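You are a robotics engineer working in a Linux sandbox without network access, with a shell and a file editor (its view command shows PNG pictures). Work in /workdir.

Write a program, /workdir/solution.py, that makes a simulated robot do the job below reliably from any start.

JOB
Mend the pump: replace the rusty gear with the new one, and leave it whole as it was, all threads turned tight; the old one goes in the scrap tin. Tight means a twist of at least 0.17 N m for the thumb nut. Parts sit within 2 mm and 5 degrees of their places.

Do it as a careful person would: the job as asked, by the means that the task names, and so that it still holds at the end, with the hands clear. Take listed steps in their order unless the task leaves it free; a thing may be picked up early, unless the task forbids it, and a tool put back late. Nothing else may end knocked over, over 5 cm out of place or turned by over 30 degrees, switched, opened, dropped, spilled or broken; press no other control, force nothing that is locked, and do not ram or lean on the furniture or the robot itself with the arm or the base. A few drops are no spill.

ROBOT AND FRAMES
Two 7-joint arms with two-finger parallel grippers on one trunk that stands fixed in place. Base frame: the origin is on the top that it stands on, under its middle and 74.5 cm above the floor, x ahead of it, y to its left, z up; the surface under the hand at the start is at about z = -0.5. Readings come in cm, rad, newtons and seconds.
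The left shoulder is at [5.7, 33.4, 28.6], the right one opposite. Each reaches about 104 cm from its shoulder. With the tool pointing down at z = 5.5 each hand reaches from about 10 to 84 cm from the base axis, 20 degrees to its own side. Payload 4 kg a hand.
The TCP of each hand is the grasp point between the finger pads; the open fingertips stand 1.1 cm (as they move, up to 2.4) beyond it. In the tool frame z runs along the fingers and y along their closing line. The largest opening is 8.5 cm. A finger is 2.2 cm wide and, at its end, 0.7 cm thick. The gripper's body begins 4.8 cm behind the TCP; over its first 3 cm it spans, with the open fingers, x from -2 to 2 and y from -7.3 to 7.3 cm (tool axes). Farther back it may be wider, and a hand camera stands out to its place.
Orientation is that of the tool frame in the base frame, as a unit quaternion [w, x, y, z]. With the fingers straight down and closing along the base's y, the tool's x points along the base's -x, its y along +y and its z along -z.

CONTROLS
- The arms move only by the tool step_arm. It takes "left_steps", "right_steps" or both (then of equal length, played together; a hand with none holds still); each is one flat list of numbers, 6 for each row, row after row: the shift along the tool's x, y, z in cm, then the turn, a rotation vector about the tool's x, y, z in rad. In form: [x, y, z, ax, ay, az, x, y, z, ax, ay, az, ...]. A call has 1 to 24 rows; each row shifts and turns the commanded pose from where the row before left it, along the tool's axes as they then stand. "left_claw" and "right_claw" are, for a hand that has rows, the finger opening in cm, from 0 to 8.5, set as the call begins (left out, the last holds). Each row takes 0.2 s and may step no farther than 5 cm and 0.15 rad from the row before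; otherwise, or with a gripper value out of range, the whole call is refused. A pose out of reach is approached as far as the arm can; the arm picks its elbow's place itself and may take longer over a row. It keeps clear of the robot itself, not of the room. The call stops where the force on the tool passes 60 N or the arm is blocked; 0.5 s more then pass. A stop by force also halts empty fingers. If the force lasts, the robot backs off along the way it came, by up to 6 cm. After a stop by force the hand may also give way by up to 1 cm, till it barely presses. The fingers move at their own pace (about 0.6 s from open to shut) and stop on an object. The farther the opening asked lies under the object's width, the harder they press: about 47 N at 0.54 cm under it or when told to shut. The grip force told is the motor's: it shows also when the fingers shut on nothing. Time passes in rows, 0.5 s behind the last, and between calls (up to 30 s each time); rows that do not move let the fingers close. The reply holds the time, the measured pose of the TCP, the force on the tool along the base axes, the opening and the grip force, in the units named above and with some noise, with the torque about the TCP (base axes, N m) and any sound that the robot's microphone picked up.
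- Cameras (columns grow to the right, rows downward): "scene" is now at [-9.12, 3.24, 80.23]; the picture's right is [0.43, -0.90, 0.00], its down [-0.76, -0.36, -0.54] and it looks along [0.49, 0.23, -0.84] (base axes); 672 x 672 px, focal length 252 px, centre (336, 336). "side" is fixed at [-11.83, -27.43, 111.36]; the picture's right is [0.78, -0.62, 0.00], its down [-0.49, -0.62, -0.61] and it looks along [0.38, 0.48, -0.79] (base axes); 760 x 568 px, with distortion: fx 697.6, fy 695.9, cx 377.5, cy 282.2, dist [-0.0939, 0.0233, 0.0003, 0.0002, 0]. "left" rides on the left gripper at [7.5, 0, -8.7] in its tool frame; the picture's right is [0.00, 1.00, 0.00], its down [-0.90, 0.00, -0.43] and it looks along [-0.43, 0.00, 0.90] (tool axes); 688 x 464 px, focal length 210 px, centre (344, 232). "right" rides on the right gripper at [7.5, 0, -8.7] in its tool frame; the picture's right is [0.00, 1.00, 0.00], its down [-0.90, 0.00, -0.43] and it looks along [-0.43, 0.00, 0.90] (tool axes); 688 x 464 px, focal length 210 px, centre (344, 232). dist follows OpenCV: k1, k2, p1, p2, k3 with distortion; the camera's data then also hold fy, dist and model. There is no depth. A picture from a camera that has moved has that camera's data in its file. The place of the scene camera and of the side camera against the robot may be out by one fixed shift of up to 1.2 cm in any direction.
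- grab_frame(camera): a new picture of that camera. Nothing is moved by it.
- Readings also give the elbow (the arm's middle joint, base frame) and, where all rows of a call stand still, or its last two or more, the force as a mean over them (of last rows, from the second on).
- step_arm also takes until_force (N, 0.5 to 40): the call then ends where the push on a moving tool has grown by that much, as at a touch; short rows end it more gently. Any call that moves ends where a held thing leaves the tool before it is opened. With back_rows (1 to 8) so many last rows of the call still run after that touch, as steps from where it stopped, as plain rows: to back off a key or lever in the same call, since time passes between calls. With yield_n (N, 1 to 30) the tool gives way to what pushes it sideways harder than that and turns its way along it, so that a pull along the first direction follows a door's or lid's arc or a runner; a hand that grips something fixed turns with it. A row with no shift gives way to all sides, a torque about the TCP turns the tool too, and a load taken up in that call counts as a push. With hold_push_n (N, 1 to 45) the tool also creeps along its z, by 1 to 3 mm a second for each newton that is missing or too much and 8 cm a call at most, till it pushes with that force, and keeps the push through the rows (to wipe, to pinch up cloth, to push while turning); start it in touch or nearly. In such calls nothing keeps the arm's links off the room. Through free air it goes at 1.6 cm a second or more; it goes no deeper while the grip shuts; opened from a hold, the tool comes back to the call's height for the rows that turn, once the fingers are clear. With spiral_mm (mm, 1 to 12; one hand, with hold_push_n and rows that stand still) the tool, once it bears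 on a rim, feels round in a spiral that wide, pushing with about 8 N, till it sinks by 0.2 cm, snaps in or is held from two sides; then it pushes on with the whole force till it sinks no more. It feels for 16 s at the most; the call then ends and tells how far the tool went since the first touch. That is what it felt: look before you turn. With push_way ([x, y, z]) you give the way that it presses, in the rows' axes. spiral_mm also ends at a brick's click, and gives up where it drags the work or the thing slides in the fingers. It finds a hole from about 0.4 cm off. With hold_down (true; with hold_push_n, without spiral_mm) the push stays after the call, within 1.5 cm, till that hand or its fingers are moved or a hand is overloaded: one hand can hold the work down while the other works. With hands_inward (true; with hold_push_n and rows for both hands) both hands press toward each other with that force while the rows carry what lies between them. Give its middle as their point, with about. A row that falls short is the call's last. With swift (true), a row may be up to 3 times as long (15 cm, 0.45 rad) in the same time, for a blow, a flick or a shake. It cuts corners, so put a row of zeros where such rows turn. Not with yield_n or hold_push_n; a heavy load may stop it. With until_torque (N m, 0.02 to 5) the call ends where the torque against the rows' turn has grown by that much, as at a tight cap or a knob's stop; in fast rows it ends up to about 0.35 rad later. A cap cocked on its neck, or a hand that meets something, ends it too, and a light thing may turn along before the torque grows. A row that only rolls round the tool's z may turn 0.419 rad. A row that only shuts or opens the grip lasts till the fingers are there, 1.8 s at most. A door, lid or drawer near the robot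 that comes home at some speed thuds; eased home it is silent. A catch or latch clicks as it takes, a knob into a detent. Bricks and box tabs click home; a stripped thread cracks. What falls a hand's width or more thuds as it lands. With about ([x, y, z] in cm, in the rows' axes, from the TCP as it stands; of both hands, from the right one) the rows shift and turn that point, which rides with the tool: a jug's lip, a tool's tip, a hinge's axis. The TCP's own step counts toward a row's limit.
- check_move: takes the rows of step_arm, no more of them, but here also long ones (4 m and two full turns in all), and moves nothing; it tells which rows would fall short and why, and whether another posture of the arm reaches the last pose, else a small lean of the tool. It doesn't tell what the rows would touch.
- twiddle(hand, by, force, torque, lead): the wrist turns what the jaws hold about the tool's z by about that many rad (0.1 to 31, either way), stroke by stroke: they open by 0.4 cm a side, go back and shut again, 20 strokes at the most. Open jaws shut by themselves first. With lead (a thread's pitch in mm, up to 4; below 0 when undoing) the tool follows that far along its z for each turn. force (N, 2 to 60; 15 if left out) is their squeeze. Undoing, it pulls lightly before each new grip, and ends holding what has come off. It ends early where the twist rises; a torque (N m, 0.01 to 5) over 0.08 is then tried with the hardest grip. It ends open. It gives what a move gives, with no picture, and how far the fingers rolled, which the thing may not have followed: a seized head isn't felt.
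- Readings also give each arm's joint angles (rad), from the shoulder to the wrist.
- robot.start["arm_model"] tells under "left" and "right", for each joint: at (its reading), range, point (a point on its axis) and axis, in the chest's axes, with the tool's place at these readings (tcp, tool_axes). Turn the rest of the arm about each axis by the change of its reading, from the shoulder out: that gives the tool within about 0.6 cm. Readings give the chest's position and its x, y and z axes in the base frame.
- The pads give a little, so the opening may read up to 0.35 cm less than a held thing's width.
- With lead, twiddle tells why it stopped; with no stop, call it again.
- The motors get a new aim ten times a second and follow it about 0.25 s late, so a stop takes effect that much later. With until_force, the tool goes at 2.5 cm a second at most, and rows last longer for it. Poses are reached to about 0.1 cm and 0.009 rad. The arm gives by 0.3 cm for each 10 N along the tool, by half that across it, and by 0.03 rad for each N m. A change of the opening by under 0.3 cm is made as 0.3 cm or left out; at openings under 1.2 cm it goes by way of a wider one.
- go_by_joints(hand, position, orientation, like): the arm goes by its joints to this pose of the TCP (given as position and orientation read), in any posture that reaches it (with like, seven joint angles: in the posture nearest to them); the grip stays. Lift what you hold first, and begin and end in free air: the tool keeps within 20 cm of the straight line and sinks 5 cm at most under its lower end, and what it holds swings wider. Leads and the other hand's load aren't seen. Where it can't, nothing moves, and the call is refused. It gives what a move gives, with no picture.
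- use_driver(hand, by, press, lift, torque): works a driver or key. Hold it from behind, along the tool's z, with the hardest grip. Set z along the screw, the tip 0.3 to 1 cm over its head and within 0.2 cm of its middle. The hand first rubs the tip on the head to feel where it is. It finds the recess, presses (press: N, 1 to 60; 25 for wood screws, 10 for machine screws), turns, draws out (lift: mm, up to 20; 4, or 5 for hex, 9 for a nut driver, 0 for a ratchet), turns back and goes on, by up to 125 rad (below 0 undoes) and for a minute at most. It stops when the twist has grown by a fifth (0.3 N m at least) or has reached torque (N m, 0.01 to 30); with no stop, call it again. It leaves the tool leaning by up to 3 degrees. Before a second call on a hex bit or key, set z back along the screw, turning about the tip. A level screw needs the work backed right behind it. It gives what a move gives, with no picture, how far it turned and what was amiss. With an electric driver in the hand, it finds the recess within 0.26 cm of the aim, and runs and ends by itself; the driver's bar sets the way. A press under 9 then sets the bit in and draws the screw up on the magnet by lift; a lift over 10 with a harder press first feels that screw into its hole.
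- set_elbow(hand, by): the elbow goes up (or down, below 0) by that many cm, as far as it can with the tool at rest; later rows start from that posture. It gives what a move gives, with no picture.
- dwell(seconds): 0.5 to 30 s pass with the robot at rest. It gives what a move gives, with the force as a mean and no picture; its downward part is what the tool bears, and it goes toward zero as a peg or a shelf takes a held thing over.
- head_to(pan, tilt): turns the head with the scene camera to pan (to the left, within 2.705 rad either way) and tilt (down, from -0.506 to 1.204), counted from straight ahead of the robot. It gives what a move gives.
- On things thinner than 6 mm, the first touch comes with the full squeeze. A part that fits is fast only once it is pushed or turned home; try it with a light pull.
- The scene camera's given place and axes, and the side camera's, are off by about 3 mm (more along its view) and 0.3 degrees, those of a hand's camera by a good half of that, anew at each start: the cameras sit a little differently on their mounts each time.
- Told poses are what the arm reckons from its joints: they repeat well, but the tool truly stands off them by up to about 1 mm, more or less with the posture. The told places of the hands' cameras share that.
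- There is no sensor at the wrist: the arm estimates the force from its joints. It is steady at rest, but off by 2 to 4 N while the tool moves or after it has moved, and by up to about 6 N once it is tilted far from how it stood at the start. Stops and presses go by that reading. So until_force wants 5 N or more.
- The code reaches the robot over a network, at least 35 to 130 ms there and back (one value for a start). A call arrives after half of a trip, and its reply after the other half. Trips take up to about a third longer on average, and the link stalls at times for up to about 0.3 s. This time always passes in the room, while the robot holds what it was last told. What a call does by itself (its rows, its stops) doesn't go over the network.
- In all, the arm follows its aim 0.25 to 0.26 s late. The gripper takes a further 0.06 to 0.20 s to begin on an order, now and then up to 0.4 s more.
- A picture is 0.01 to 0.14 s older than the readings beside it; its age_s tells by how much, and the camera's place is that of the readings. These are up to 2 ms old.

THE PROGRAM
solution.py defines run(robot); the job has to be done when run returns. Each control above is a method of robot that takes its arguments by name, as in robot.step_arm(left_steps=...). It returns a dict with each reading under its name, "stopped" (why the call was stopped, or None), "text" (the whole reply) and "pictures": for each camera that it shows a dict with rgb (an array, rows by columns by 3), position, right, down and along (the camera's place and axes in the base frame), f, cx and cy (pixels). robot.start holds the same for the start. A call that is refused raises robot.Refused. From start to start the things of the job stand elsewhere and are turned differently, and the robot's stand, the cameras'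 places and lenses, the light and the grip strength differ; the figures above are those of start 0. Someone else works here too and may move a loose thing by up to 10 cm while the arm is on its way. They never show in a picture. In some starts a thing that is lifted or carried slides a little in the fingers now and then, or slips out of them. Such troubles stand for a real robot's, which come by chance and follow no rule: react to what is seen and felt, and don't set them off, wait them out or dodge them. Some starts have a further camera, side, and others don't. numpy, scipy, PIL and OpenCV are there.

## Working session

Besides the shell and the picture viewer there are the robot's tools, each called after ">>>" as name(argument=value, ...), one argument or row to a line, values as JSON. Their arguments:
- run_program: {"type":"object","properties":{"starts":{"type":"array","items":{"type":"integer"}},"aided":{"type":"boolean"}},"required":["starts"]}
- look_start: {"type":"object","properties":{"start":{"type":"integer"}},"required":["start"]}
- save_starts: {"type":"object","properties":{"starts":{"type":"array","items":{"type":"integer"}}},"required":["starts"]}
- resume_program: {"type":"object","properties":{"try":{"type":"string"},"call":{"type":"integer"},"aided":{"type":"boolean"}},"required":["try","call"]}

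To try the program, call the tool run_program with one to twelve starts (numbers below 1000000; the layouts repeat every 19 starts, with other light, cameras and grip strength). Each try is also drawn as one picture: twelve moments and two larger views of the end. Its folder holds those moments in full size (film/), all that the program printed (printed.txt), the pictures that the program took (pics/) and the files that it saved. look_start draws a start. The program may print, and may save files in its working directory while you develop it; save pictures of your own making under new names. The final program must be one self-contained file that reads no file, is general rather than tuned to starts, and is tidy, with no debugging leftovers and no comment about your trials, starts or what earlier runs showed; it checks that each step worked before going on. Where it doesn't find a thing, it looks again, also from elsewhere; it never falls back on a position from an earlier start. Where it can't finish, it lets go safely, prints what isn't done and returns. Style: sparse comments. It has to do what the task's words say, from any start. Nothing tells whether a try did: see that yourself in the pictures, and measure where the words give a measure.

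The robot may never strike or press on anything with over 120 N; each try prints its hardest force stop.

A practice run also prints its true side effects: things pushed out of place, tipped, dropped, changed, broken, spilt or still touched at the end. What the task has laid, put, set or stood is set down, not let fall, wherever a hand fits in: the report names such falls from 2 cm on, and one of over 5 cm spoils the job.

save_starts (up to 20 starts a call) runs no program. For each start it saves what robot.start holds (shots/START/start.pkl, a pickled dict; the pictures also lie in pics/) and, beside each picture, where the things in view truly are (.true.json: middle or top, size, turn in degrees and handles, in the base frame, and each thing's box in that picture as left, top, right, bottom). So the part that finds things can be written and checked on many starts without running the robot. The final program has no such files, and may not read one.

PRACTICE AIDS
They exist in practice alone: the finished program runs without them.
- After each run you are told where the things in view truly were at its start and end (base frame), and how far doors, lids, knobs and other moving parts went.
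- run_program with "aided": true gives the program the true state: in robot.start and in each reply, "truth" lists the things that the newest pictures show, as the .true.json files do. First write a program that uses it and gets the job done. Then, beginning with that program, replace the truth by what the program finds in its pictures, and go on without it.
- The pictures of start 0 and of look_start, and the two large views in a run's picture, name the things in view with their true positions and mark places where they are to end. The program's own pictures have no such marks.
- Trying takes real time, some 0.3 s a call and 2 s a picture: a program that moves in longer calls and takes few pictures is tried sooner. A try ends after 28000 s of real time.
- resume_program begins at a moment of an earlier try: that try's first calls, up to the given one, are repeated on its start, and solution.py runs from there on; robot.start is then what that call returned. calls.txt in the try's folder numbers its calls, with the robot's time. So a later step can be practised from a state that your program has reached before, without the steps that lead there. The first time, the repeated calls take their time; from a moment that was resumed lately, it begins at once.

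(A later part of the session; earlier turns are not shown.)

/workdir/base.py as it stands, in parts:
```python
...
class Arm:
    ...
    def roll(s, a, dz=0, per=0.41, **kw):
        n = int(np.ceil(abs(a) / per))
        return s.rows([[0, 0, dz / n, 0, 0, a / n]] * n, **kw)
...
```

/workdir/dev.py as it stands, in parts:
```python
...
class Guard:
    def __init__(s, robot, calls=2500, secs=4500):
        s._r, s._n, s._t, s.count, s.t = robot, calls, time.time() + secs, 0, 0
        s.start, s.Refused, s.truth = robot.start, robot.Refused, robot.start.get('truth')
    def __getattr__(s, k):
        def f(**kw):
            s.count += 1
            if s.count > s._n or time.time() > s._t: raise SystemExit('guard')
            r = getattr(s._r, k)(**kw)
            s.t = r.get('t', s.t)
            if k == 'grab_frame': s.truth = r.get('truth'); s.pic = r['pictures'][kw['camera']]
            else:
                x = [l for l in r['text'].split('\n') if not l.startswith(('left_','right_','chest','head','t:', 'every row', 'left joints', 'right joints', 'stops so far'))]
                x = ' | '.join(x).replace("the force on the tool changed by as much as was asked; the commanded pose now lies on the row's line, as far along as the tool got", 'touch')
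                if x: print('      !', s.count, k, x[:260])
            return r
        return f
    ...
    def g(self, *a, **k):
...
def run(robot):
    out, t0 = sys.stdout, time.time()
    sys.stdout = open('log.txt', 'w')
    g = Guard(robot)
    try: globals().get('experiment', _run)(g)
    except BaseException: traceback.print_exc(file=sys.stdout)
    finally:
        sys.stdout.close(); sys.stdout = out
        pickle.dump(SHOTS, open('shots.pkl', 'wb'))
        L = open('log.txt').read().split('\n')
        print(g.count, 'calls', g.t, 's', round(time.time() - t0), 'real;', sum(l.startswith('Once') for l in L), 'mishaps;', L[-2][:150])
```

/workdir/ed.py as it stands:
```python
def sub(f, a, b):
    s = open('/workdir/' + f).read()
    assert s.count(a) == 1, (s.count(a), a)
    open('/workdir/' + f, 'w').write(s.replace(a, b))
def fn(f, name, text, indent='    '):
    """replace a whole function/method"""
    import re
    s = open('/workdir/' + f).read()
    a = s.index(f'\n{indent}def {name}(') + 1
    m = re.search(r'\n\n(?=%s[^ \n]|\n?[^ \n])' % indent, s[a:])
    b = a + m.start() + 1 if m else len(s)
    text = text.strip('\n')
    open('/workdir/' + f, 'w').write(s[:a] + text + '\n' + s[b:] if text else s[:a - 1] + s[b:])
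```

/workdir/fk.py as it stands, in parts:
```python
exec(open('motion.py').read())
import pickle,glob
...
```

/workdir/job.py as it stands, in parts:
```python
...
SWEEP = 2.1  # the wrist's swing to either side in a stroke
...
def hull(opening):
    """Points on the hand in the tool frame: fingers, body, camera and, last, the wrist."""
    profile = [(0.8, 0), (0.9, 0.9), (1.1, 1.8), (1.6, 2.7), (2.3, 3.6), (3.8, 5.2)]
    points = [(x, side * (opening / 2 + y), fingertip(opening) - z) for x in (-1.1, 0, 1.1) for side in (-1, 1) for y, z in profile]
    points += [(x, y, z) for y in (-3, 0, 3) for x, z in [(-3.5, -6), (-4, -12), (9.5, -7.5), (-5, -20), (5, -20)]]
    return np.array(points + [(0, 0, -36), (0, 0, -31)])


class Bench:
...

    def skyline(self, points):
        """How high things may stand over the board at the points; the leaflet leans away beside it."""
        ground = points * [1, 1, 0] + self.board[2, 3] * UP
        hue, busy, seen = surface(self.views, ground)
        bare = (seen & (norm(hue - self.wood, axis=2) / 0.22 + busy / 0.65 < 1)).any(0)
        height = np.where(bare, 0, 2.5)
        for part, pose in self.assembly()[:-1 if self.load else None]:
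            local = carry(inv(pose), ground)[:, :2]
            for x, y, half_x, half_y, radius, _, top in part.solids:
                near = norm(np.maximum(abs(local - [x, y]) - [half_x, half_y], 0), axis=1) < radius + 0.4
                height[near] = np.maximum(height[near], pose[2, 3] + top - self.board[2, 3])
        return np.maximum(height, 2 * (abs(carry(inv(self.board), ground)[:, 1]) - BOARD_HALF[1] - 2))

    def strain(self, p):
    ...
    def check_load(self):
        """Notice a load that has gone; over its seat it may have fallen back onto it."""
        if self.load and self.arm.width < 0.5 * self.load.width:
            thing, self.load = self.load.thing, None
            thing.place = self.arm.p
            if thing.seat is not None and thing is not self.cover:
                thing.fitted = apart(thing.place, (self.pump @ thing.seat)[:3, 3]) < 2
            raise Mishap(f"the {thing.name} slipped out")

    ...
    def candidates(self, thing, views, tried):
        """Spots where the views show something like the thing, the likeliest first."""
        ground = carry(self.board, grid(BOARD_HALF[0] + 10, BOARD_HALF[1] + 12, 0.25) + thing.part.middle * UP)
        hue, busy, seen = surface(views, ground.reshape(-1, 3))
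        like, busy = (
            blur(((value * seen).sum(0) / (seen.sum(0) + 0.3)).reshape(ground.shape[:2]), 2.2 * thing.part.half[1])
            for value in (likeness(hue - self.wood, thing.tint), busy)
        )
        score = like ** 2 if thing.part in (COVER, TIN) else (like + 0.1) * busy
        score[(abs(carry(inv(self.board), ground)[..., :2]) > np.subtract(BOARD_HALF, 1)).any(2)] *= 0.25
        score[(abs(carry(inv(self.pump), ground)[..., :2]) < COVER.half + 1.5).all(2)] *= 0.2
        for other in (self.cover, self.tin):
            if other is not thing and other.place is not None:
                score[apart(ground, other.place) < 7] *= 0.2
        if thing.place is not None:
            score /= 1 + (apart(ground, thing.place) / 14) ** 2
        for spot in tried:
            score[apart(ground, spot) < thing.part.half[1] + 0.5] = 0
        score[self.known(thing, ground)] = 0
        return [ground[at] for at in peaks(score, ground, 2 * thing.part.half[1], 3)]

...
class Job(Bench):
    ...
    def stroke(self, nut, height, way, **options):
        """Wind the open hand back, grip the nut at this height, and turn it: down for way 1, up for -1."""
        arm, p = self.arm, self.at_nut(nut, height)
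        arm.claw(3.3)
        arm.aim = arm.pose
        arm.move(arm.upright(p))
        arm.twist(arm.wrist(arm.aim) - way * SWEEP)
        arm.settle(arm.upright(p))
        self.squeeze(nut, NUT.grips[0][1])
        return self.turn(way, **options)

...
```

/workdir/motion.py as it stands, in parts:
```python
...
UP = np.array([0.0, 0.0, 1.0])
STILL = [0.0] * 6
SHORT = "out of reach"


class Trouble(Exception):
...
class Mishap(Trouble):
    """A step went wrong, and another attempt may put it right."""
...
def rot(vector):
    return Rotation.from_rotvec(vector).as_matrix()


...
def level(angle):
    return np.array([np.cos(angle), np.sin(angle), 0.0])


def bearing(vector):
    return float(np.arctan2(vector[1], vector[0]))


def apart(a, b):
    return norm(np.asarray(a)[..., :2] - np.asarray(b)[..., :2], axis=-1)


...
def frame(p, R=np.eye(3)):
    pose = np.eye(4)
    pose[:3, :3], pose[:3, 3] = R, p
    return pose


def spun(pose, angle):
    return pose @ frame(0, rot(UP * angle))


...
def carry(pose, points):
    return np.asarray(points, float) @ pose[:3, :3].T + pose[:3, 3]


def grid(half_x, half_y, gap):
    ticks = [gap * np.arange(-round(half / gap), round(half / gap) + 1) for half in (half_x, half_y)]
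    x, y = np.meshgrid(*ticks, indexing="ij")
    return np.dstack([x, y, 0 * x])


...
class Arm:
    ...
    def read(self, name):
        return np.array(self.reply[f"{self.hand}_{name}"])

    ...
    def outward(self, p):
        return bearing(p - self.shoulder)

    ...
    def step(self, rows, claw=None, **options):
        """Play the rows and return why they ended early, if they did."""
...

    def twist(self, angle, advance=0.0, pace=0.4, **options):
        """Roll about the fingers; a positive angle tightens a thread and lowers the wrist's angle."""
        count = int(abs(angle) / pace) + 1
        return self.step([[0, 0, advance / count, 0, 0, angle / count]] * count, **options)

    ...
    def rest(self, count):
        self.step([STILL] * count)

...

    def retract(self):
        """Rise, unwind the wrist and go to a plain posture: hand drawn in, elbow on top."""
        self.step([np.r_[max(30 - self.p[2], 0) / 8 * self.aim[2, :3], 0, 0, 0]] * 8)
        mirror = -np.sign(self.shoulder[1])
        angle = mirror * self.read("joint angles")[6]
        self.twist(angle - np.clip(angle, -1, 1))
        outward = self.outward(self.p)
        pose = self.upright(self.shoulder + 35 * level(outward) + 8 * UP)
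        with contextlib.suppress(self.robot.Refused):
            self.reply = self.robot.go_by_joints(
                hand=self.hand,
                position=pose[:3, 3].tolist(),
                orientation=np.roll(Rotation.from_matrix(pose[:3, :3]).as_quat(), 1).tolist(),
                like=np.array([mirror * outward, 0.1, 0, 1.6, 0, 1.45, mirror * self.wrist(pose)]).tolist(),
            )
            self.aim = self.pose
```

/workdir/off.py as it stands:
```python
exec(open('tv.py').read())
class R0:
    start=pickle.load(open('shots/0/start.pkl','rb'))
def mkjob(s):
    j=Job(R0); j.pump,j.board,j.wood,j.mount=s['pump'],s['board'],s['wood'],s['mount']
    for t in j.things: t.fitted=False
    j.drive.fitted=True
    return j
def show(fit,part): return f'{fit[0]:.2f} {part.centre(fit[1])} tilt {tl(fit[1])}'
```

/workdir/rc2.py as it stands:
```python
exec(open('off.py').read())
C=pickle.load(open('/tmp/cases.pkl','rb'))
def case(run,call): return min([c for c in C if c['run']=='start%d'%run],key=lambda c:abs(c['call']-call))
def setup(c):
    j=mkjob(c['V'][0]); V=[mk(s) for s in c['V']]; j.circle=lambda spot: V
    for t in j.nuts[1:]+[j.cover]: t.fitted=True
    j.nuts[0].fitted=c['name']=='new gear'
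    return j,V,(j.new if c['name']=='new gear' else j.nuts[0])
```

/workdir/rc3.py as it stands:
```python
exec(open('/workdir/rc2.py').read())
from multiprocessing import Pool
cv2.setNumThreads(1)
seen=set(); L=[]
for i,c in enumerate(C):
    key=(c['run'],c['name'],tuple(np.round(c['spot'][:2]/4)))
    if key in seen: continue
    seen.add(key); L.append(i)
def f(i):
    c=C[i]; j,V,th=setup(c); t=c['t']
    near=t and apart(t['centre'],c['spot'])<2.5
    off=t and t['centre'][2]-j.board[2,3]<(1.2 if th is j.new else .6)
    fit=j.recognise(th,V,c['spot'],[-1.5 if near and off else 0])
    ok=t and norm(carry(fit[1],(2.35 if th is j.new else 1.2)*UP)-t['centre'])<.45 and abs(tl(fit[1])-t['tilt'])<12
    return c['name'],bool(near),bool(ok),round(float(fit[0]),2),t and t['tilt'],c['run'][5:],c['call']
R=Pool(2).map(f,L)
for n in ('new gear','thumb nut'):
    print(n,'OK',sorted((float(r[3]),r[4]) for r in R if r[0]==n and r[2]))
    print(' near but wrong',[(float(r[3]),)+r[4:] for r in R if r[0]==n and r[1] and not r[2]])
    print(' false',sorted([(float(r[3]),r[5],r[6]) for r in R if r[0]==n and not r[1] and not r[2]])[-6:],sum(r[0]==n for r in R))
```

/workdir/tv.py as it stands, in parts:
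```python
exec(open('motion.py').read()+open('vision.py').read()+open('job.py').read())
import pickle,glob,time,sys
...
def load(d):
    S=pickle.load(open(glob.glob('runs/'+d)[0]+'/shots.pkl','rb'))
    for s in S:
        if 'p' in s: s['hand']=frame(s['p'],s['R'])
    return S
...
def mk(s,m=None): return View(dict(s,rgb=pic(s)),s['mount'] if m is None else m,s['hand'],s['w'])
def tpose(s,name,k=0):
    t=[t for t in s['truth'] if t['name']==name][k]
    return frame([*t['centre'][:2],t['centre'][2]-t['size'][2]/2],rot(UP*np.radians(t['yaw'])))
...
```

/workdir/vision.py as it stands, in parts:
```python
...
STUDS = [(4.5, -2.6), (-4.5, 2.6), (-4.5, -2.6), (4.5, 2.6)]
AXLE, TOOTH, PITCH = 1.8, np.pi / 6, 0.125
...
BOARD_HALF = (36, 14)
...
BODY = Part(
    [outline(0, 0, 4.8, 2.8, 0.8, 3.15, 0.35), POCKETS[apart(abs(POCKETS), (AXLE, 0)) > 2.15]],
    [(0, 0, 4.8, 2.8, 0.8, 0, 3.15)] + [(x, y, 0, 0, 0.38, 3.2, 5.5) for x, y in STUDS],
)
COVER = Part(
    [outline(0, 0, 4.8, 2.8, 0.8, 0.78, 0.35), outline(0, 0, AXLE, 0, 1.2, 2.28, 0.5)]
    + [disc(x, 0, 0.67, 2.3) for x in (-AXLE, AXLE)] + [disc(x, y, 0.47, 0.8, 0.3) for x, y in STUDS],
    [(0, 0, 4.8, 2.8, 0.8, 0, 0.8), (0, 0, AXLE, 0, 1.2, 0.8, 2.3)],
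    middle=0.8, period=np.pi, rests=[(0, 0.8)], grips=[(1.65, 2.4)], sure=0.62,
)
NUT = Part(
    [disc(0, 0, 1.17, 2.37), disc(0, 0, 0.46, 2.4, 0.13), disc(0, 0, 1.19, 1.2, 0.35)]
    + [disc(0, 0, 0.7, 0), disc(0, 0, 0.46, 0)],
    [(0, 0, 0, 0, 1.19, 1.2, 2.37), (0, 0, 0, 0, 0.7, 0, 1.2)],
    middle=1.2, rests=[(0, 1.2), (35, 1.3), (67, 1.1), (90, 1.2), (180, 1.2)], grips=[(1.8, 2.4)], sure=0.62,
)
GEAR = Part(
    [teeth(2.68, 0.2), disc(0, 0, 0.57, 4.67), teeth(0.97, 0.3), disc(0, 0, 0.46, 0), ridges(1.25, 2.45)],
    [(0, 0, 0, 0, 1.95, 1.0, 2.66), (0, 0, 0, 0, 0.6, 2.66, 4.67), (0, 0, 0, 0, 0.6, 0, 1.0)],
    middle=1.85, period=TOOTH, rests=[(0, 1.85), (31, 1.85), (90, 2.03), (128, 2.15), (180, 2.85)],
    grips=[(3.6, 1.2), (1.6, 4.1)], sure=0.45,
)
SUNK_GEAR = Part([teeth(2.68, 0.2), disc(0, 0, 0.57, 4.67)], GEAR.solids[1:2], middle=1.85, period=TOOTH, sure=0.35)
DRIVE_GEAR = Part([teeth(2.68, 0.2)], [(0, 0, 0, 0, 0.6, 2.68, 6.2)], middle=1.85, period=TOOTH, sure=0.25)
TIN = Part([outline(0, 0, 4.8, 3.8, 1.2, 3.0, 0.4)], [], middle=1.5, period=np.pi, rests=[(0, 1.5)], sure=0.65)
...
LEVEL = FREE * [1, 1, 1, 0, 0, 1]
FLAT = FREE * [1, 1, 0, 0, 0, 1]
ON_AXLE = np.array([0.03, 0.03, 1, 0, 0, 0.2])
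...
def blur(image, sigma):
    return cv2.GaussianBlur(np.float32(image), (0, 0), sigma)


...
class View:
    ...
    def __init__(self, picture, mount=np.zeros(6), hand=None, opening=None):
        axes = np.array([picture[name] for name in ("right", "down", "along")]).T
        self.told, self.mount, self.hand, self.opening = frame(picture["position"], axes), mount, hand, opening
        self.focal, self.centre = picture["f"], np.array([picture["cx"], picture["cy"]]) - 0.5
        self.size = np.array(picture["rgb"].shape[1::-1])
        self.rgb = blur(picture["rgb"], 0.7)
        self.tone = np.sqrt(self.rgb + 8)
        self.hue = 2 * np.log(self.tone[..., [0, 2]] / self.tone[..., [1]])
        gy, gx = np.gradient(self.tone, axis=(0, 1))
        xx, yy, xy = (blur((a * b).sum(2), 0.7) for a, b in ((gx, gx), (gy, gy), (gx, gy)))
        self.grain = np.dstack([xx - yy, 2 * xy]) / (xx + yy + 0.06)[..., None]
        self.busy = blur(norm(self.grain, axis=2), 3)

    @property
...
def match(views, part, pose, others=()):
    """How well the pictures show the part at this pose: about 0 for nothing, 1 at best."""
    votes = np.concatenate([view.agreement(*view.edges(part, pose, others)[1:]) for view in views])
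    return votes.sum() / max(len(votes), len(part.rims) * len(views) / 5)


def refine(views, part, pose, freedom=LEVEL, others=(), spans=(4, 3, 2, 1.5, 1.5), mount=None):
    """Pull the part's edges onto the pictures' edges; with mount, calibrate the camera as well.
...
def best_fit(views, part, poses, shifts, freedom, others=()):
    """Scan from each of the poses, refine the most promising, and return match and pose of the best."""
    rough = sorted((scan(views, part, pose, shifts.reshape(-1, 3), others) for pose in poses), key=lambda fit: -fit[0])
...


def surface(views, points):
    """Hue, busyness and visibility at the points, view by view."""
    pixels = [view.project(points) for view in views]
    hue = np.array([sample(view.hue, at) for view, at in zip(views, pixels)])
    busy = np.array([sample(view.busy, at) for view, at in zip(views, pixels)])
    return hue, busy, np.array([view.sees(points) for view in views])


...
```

```bash
cd /workdir && cat > cd.py <<'E'
exec(open('off.py').read())
import re
out=[]; done=set()
for d in sorted(glob.glob('runs/016*')+glob.glob('runs/015*')):
    S=load(d[5:])
    name=None
    for l in open(d+'/log.txt'):
        if l.startswith('=='): name='new gear' if 'new gear' in l else 'thumb nut' if 'nut' in l else None
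        m=re.match(r'(\d+) t\d+ candidates',l)
        if not m or not name: continue
        call=int(m[1]); V=[s for s in S if s['call']<=call][-3:]
        T=[t for t in V[1]['truth'] if t['name']==name and not (name=='thumb nut' and t['centre'][2]-V[0]['board'][2,3]>5 and t['tilt']<3)]
        if len(T)!=1 or T[0]['centre'][2]<-5: continue
        t=T[0]; key=(d,tuple(np.round(t['centre'],0)),tuple(np.round(V[1]['hand'][:3,3]/8)))
        if key in done: continue
        done.add(key)
        j=mkjob(V[0]); th=j.new if name=='new gear' else j.nuts[0]
        for n in j.nuts[1:]: n.fitted=True
        j.tin.place=carry(j.board,[-23.5,1.5,1.5])
        c=j.candidates(th,[mk(s) for s in V],[])
        e=[apart(x,t['centre']) for x in c]; r=int(np.argmin(e)) if min(e)<2 else 9
        out.append(r)
        if r: print(d[7:],call,name[:3],carry(inv(j.board),t['centre']).round(0),'from',carry(inv(j.board),V[1]['hand'][:3,3]).round(0),r,round(min(e),1),'first',carry(inv(j.board),c[0])[:2].round(0))
print(np.bincount(out))
E
python cd.py | tail -1; python - <<'E'
from ed import *
sub('vision.py','''        self.busy = blur(norm(self.grain, axis=2), 3)
''','''        edgy = blur(norm(self.grain, axis=2), 3)
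        self.busy = np.dstack([edgy, edgy - norm(blur(self.grain, 3), axis=2)])
''')
sub('vision.py','"""Hue, busyness and visibility at the points, view by view."""','"""Hue, busyness (of all edges, of bent ones) and visibility at the points, view by view."""')
sub('job.py','busy / 0.65','busy[..., 0] / 0.65')
sub('job.py','thing.tint), busy)','thing.tint), busy[..., 1])')
sub('job.py','grid(BOARD_HALF[0] + 10, BOARD_HALF[1] + 12, 0.25)','grid(BOARD_HALF[0] + 16, BOARD_HALF[1] + 16, 0.25)')
sub('job.py','''(like + 0.1) * busy
        score[(abs(carry(inv(self.board), ground)[..., :2]) > np.subtract(BOARD_HALF, 1)).any(2)] *= 0.25
''','''(like + 0.2) * busy ** 2
        score[(abs(carry(inv(self.board), ground)[..., :2]) > BOARD_HALF).any(2)] *= 0.4
        score[self.beyond(ground) > 2] *= 0.1
''')
sub('job.py','''        return np.maximum(height, 2 * (abs(carry(inv(self.board), ground)[:, 1]) - BOARD_HALF[1] - 2))
''','''        return np.maximum(height, 2 * (self.beyond(ground) - 1.5))
''')
sub('job.py','''    def skyline(self, points):
        """How high things may stand over the board at the points; the leaflet leans away beside it."""
''','''    def beyond(self, points):
        """How far the points lie past the board's long edge that is away from the robot."""
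        back = inv(self.board)
        return -np.sign(back[1, 3]) * carry(back, points)[..., 1] - BOARD_HALF[1]

    def skyline(self, points):
        """How high things may stand over the board at the points; the leaflet leans away beyond it."""
''')
sub('job.py','< COVER.half + 1.5).all(2)] *= 0.2','< COVER.half + 2).all(2)] *= 0.1')
E
python cd.py
```

```text
[28  6  2  0  0  0  0  0  0 21]
6_start2 279 new [45. -2.  0.] from [ 17. -12.  19.] 2 1.8 first [-8.  2.]
6_start2 316 new [45. -2.  0.] from [ 2. -2. 19.] 9 32.0 first [-10. -14.]
6_start2 346 new [45. -2.  0.] from [  9. -12.  11.] 9 43.7 first [-8.  3.]
6_start2 397 new [45. -2.  0.] from [ 4. -1. 14.] 9 30.8 first [19. 14.]
6_start2 470 new [45. -2.  0.] from [10. -9. 11.] 9 44.4 first [-8.  4.]
6_start2 509 new [45. -2.  0.] from [10. -9. 20.] 9 30.0 first [20. 14.]
6_start4 386 new [42. -2.  0.] from [14. -9. 19.] 2 1.7 first [-8.  1.]
6_start4 424 new [42. -2.  0.] from [-1. -3. 19.] 9 29.2 first [-34.  -9.]
6_start4 461 new [42. -2.  0.] from [18. -2. 19.] 1 1.1 first [-8.  0.]
6_start4 499 new [42. -2.  0.] from [ 7. -9. 11.] 9 42.5 first [-8.  3.]
6_start4 537 new [42. -2.  0.] from [ 7. -9. 20.] 9 28.0 first [-8.  3.]
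6_start4 655 new [42. -2.  0.] from [ 7.  8. 12.] 9 40.4 first [-8. -3.]
6_start4 751 new [42. -2.  0.] from [ 5.  8. 13.] 9 39.2 first [ 3. -6.]
6_start8 98 new [14. 12.  2.] from [17.  6. 10.] 1 0.8 first [-8. -1.]
6_start8 291 new [13. 16.  1.] from [ 9.  9. 13.] 9 2.1 first [13. 14.]
[42  2  2  0  0  0  0  0  0 11]
```

```bash
cd /workdir && python - <<'E'
from ed import *
sub('job.py','< COVER.half + 2).all(2)] *= 0.1','< COVER.half + 3).all(2)] *= 0.12')
sub('vision.py','''    [(0, 0, 4.8, 2.8, 0.8, 0, 3.15)] + [(x, y''','''    [(0, 0, 4.8, 2.8, 0.8, 0, 3.15), (0, 0, 0.3, 5.6, 0.3, 1.0, 2.3)] + [(x, y''')
sub('motion.py','pace=0.4, **options):\n        """Roll','pace=0.2, **options):\n        """Roll')
sub('motion.py','''    def retract(self):''','''    def raise_elbow(self):
        """Bring back an elbow that has swung to one side, where it could meet the room."""
        wrist = carry(self.pose, -WRIST * UP)
        sag = (self.read("elbow") - self.shoulder) @ level(self.outward(wrist) + np.pi / 2)
        if abs(sag) > 11:
            with contextlib.suppress(self.robot.Refused):
                self.reply = self.robot.set_elbow(hand=self.hand, by=float(sag ** 2 / 80))

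    def retract(self):''')
sub('motion.py','''SHORT = "out of reach"
''','''SHORT = "out of reach"
WRIST = 31  # cm from the TCP back to the wrist
''')
sub('job.py','''(-5, -20), (5, -20)]]
    return np.array(points + [(0, 0, -36), (0, 0, -31)])''','''(-5, -20), (5, -20)]]
    return np.array(points + [6 * level(angle) - 34 * UP for angle in range(6)] + [-WRIST * UP])''')
fn('job.py','go','''
    def go(self, hand, pace, **options):
        rows = self.arm.rows([hand], pace)
        for stage in np.array_split(rows, 1 if "until_force" in options else len(rows) // 10 + 1):
            self.arm.raise_elbow()
            stop = self.arm.step(stage, **options)
            if stop:
                self.arm.rest(3)
            self.check_load()
            if stop:
                raise Mishap(stop)
''')
sub('job.py','''        arm.twist(arm.wrist(arm.aim) - way * SWEEP)
''','''        arm.twist(arm.wrist(arm.aim) - way * SWEEP)
        arm.raise_elbow()
''')
sub('job.py','''            thing.place = self.arm.p
''','''            thing.place = self.arm.p
            self.arm.rest(24)
''')
sub('dev.py',"            s.t = r.get('t', s.t)\n","""            s.t = r.get('t', s.t)
            for h, y in (('left', 33.4), ('right', -33.4)):
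                if h + '_elbow' in r:
                    w = np.array(r[h + '_position']) - 31 * Rotation.from_quat(np.roll(r[h + '_orientation'], -1)).as_matrix()[:, 2]
                    s.sag = max(s.sag, abs(np.subtract(r[h + '_elbow'], [6, y, 0]) @ level(bearing(w - [6, y, 0]) + np.pi / 2)))
            s.elb += k == 'set_elbow'
""")
sub('dev.py',"        s.start, s.Refused","        s.sag = s.elb = 0\n        s.start, s.Refused")
sub('dev.py',"'mishaps;', L[-2][:150])","'mishaps; sag', round(g.sag), g.elb, ([l for l in L if l.startswith(('Stopped', 'The pump'))] or [L[-2]])[0][:90])")
sub('dev.py',"'stops so far'","'stops so far', 'hardest press'")
E
cat > th.py <<'E'
exec(open('off.py').read())
from collections import defaultdict
R=defaultdict(list)
for d in sorted(glob.glob('runs/015*')):
    S=load(d[5:]); ref=[s for s in S if s['wood'] is not None][0]; m=ref['mount']
    def parts(s,skip):
        o=[]
        for k,t in enumerate(s['truth']):
            p={'pump cover':COVER,'thumb nut':NUT,'new gear':GEAR,'rusty gear':GEAR,'drive gear':DRIVE_GEAR}.get(t['name'])
            if p and p is not skip and t['tilt']<5: o.append((p,frame([*t['centre'][:2],t['centre'][2]-t['size'][2]/2],rot(UP*np.radians(t['yaw'])))))
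        return o+[(BODY,s['pump'])]*(skip is not BODY)
    def sc(V,part,pose,s): o=parts(s,part if part is not SUNK_GEAR else GEAR); return match(V,part,refine(V,part,pose,LEVEL*.3,o),o)
    R['overview'].append(best_fit([mk(S[0],m*0)],COVER,[tpose(S[0],'pump cover')],grid(1,1,.25),LEVEL)[0])
    i=5
    while i<len(S):
        s=S[i]; by=s['by']; names=[t['name'] for t in s['truth']]
        if by[-1]=='circle':
            if by[1]=='view_pump' and i%2:
                V=[mk(x) for x in S[i:i+3]]; s=S[i+1]; names=[t['name'] for t in s['truth']]
                on='pump cover' in names and apart(tpose(s,'pump cover')[:3,3],s['pump'][:3,3])<1
                if on:
                    R['cover'].append(sc(V,COVER,tpose(s,'pump cover'),s))
                    for x,y in STUDS:
                        seat=s['pump']@frame([x,y,4]); there=any(t['name']=='thumb nut' and apart(t['centre'],seat[:3,3])<.5 for t in s['truth'])
                        R['nut' if there else 'nonut'].append(best_fit(V,NUT,[seat],np.outer(np.arange(0,1.3,.15),UP),ON_AXLE,parts(s,NUT))[0])
                else:
                    R['body'].append(sc(V,BODY,s['pump'],s)); seat=s['pump']@frame([AXLE,0,.5])
                    there=any('y gear' in t['name'] or 'w gear' in t['name'] for t in s['truth'] if apart(t['centre'],seat[:3,3])<.5)
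                    R['sunk' if there else 'nosunk'].append(best_fit(V,SUNK_GEAR,[spun(seat,a) for a in SUNK_GEAR.spins],np.outer(np.arange(0,1.3,.15),UP),ON_AXLE,parts(s,GEAR))[0])
                    R['drive'].append(best_fit(V,DRIVE_GEAR,[spun(s['pump']@frame([-AXLE,0,.5]),a) for a in np.arange(6)*TOOTH/6],np.zeros(3),ON_AXLE*(FLAT>0))[0])
            i+=3; continue
        if by[-1]=='scrap': R['tin1'].append(sc([mk(s)],TIN,tpose(s,'scrap tin'),s))
        if by[-1]=='pick':
            t=min(s['truth'],key=lambda t:apart(t['centre'],s['hand'][:3,3])+9*(t['name'] in('pump body','pump board')))
            p={'pump cover':COVER,'thumb nut':NUT}.get(t['name'],GEAR)
            if t['tilt']<5: R['pick '+t['name']].append(sc([mk(s)],p,frame([*t['centre'][:2],t['centre'][2]-t['size'][2]/2],rot(UP*np.radians(t['yaw']))),s))
        if by[-2:]==['insert','check_hold'] and s['load'][0]!='cover':
            R['track1'].append(sc([mk(s)],COVER,tpose(s,'pump cover'),s) if 'nut' in s['load'][0] else sc([mk(s)],BODY,s['pump'],s))
        i+=1
for k,v in R.items(): print(k,len(v),np.percentile(v,[0,50,100]))
E
python th.py
```

```text
Traceback (most recent call last):
  File "/workdir/th.py", line 34, in <module>
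    t=min(s['truth'],key=lambda t:apart(t['centre'],s['hand'][:3,3])+9*(t['name'] in('pump body','pump board')))
  File "/workdir/th.py", line 34, in <lambda>
    t=min(s['truth'],key=lambda t:apart(t['centre'],s['hand'][:3,3])+9*(t['name'] in('pump body','pump board')))
                                        ~^^^^^^^^^^
KeyError: 'centre'
```

```bash
cd /workdir && ls && wc -l motion.py vision.py job.py dev.py && cat th.py
```

```text
base.py
build.sh
cd.py
ch.py
dev.py
ed.py
exp.py
exp_drop.py
exp_el.py
exp_full.py
fk.py
job.py
lg.sh
motion.py
occ.py
off.py
pics
rc.py
rc2.py
rc3.py
runs
shots
sm.sh
solution.py
start0
summ.py
t0.py
t1.py
t2.py
t3.py
th.py
tv.py
vision.py
  212 motion.py
  344 vision.py
  707 job.py
   81 dev.py
 1344 total
exec(open('off.py').read())
from collections import defaultdict
R=defaultdict(list)
for d in sorted(glob.glob('runs/015*')):
    S=load(d[5:]); ref=[s for s in S if s['wood'] is not None][0]; m=ref['mount']
    def parts(s,skip):
        o=[]
        for k,t in enumerate(s['truth']):
            p={'pump cover':COVER,'thumb nut':NUT,'new gear':GEAR,'rusty gear':GEAR,'drive gear':DRIVE_GEAR}.get(t['name'])
            if p and p is not skip and t['tilt']<5: o.append((p,frame([*t['centre'][:2],t['centre'][2]-t['size'][2]/2],rot(UP*np.radians(t['yaw'])))))
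        return o+[(BODY,s['pump'])]*(skip is not BODY)
    def sc(V,part,pose,s): o=parts(s,part if part is not SUNK_GEAR else GEAR); return match(V,part,refine(V,part,pose,LEVEL*.3,o),o)
    R['overview'].append(best_fit([mk(S[0],m*0)],COVER,[tpose(S[0],'pump cover')],grid(1,1,.25),LEVEL)[0])
    i=5
    while i<len(S):
        s=S[i]; by=s['by']; names=[t['name'] for t in s['truth']]
        if by[-1]=='circle':
            if by[1]=='view_pump' and i%2:
                V=[mk(x) for x in S[i:i+3]]; s=S[i+1]; names=[t['name'] for t in s['truth']]
                on='pump cover' in names and apart(tpose(s,'pump cover')[:3,3],s['pump'][:3,3])<1
                if on:
                    R['cover'].append(sc(V,COVER,tpose(s,'pump cover'),s))
                    for x,y in STUDS:
                        seat=s['pump']@frame([x,y,4]); there=any(t['name']=='thumb nut' and apart(t['centre'],seat[:3,3])<.5 for t in s['truth'])
                        R['nut' if there else 'nonut'].append(best_fit(V,NUT,[seat],np.outer(np.arange(0,1.3,.15),UP),ON_AXLE,parts(s,NUT))[0])
                else:
                    R['body'].append(sc(V,BODY,s['pump'],s)); seat=s['pump']@frame([AXLE,0,.5])
                    there=any('y gear' in t['name'] or 'w gear' in t['name'] for t in s['truth'] if apart(t['centre'],seat[:3,3])<.5)
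                    R['sunk' if there else 'nosunk'].append(best_fit(V,SUNK_GEAR,[spun(seat,a) for a in SUNK_GEAR.spins],np.outer(np.arange(0,1.3,.15),UP),ON_AXLE,parts(s,GEAR))[0])
                    R['drive'].append(best_fit(V,DRIVE_GEAR,[spun(s['pump']@frame([-AXLE,0,.5]),a) for a in np.arange(6)*TOOTH/6],np.zeros(3),ON_AXLE*(FLAT>0))[0])
            i+=3; continue
        if by[-1]=='scrap': R['tin1'].append(sc([mk(s)],TIN,tpose(s,'scrap tin'),s))
        if by[-1]=='pick':
            t=min(s['truth'],key=lambda t:apart(t['centre'],s['hand'][:3,3])+9*(t['name'] in('pump body','pump board')))
            p={'pump cover':COVER,'thumb nut':NUT}.get(t['name'],GEAR)
            if t['tilt']<5: R['pick '+t['name']].append(sc([mk(s)],p,frame([*t['centre'][:2],t['centre'][2]-t['size'][2]/2],rot(UP*np.radians(t['yaw']))),s))
        if by[-2:]==['insert','check_hold'] and s['load'][0]!='cover':
            R['track1'].append(sc([mk(s)],COVER,tpose(s,'pump cover'),s) if 'nut' in s['load'][0] else sc([mk(s)],BODY,s['pump'],s))
        i+=1
for k,v in R.items(): print(k,len(v),np.percentile(v,[0,50,100]))
```

```bash
cd /workdir && cat motion.py
```

```text
"""Mends the gear pump: nuts and cover off, rusty gear into the tin, new gear in, cover and nuts back on."""

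import contextlib
import copy
from dataclasses import dataclass

import cv2
import numpy as np
from numpy.linalg import inv, norm
from scipy.spatial.transform import Rotation

UP = np.array([0.0, 0.0, 1.0])
STILL = [0.0] * 6
SHORT = "out of reach"
WRIST = 31  # cm from the TCP back to the wrist


class Trouble(Exception):
    """The job cannot go on."""


class Mishap(Trouble):
    """A step went wrong, and another attempt may put it right."""


# Geometry


def wrap(angle, period=2 * np.pi):
    return (angle + period / 2) % period - period / 2


def rot(vector):
    return Rotation.from_rotvec(vector).as_matrix()


def rotvec(matrix):
    return Rotation.from_matrix(matrix).as_rotvec()


def level(angle):
    return np.array([np.cos(angle), np.sin(angle), 0.0])


def bearing(vector):
    return float(np.arctan2(vector[1], vector[0]))


def apart(a, b):
    return norm(np.asarray(a)[..., :2] - np.asarray(b)[..., :2], axis=-1)


def swing(axis):
    """The rotation vector that tips the vertical onto axis."""
    return level(bearing(axis) + np.pi / 2) * np.arctan2(norm(axis[:2]), axis[2])


def frame(p, R=np.eye(3)):
    pose = np.eye(4)
    pose[:3, :3], pose[:3, 3] = R, p
    return pose


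def spun(pose, angle):
    return pose @ frame(0, rot(UP * angle))


def raised(pose, height):
    return frame(height * UP) @ pose


def carry(pose, points):
    return np.asarray(points, float) @ pose[:3, :3].T + pose[:3, 3]


def grid(half_x, half_y, gap):
    ticks = [gap * np.arange(-round(half / gap), round(half / gap) + 1) for half in (half_x, half_y)]
    x, y = np.meshgrid(*ticks, indexing="ij")
    return np.dstack([x, y, 0 * x])


def tool(heading, lean=(0, 0, 0)):
    """Fingers down, the camera on the side of heading, then tipped by lean."""
    return rot(lean) @ rot(UP * heading) @ np.diag([1.0, -1.0, -1.0])


def slanted(heading, slant):
    """The tool tipped about its closing line; a positive slant lifts the camera."""
    return tool(heading, -slant * level(heading + np.pi / 2))


def heading_and_lean(pose):
    lean = swing(-pose[:3, 2])
    return bearing(rot(-lean) @ pose[:3, 0]), lean


# Moving


class Arm:
    """One arm, moved by poses in the base frame. aim is the pose last commanded."""

    def __init__(self, robot, hand):
        self.robot, self.hand, self.reply = robot, hand, robot.start
        self.shoulder = np.add(robot.start["chest position"], robot.start["arm_model"][hand]["point"][1])
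        self.aim = self.pose

    def read(self, name):
        return np.array(self.reply[f"{self.hand}_{name}"])

    @property
    def p(self):
        return self.read("position")

    @property
    def pose(self):
        return frame(self.p, Rotation.from_quat(np.roll(self.read("orientation"), -1)).as_matrix())

    @property
    def width(self):
        return float(self.read("gripper_width"))

    def outward(self, p):
        return bearing(p - self.shoulder)

    def wrist(self, pose):
        """Roughly the last joint's angle, which cannot pass half a turn."""
        return wrap(heading_and_lean(pose)[0] - self.outward(pose[:3, 3]))

    def upright(self, p, wrist=None):
        return frame(p, tool(self.outward(p) + (self.wrist(self.aim) if wrist is None else wrist)))

    def step(self, rows, claw=None, **options):
        """Play the rows and return why they ended early, if they did."""
        if claw is not None:
            options[f"{self.hand}_claw"] = float(claw)
        rows = np.reshape(rows, (-1, 6)).astype(float)
        for first in range(0, len(rows), 24):
            options[f"{self.hand}_steps"] = rows[first:first + 24].ravel().tolist()
            self.reply = self.robot.step_arm(**options)
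            if self.reply["stopped"] or SHORT in self.reply["text"]:
                self.aim = self.pose
                return self.reply["stopped"] or SHORT
            for row in rows[first:first + 24]:
                self.aim = self.aim @ frame(row[:3], rot(row[3:]))
        return None

    def rows(self, poses, pace=4.0, turn_pace=0.145):
        rows = []
        for start, end in zip([self.aim] + poses, poses):
            (heading, lean), (_, last_lean) = heading_and_lean(start), heading_and_lean(end)
            turn = self.wrist(end) - self.wrist(start) + wrap(self.outward(end[:3, 3]) - self.outward(start[:3, 3]))
            shift, before = end[:3, 3] - start[:3, 3], start[:3, :3]
            count = int(max(norm(shift) / pace, (abs(turn) + norm(last_lean - lean)) / turn_pace)) + 1
            for share in np.arange(1, count + 1) / count:
                after = tool(heading + share * turn, lean + share * (last_lean - lean))
                rows.append(np.r_[before.T @ shift / count, rotvec(before.T @ after)].round(7))
                before = after
        return rows

    def reaches(self, poses):
        rows = np.ravel(self.rows(poses, 20, 0.5)[:24]).tolist()
        return "every row is in reach" in self.robot.check_move(**{f"{self.hand}_steps": rows})["text"]

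    def move(self, pose, pace=4.0, **options):
        return self.step(self.rows([pose], pace), **options)

    def twist(self, angle, advance=0.0, pace=0.2, **options):
        """Roll about the fingers; a positive angle tightens a thread and lowers the wrist's angle."""
        count = int(abs(angle) / pace) + 1
        return self.step([[0, 0, advance / count, 0, 0, angle / count]] * count, **options)

    def claw(self, opening):
        self.step([STILL], claw=opening)

    def rest(self, count):
        self.step([STILL] * count)

    def settle(self, pose):
        """With nothing pressing on the hand: take out what is left between it and the pose."""
        self.rest(1)
        for _ in range(3):
            error = inv(pose) @ self.pose
            if norm(error[:3, 3]) < 0.05 and norm(rotvec(error[:3, :3])) < 0.01:
                break
            self.aim = self.pose
            self.step(self.rows([pose]) + [STILL] * 2)

    def raise_elbow(self):
        """Bring back an elbow that has swung to one side, where it could meet the room."""
        wrist = carry(self.pose, -WRIST * UP)
        sag = (self.read("elbow") - self.shoulder) @ level(self.outward(wrist) + np.pi / 2)
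        if abs(sag) > 11:
            with contextlib.suppress(self.robot.Refused):
                self.reply = self.robot.set_elbow(hand=self.hand, by=float(sag ** 2 / 80))

    def retract(self):
        """Rise, unwind the wrist and go to a plain posture: hand drawn in, elbow on top."""
        self.step([np.r_[max(30 - self.p[2], 0) / 8 * self.aim[2, :3], 0, 0, 0]] * 8)
        mirror = -np.sign(self.shoulder[1])
        angle = mirror * self.read("joint angles")[6]
        self.twist(angle - np.clip(angle, -1, 1))
        outward = self.outward(self.p)
        pose = self.upright(self.shoulder + 35 * level(outward) + 8 * UP)
        with contextlib.suppress(self.robot.Refused):
            self.reply = self.robot.go_by_joints(
                hand=self.hand,
                position=pose[:3, 3].tolist(),
                orientation=np.roll(Rotation.from_matrix(pose[:3, :3]).as_quat(), 1).tolist(),
                like=np.array([mirror * outward, 0.1, 0, 1.6, 0, 1.45, mirror * self.wrist(pose)]).tolist(),
            )
            self.aim = self.pose
```

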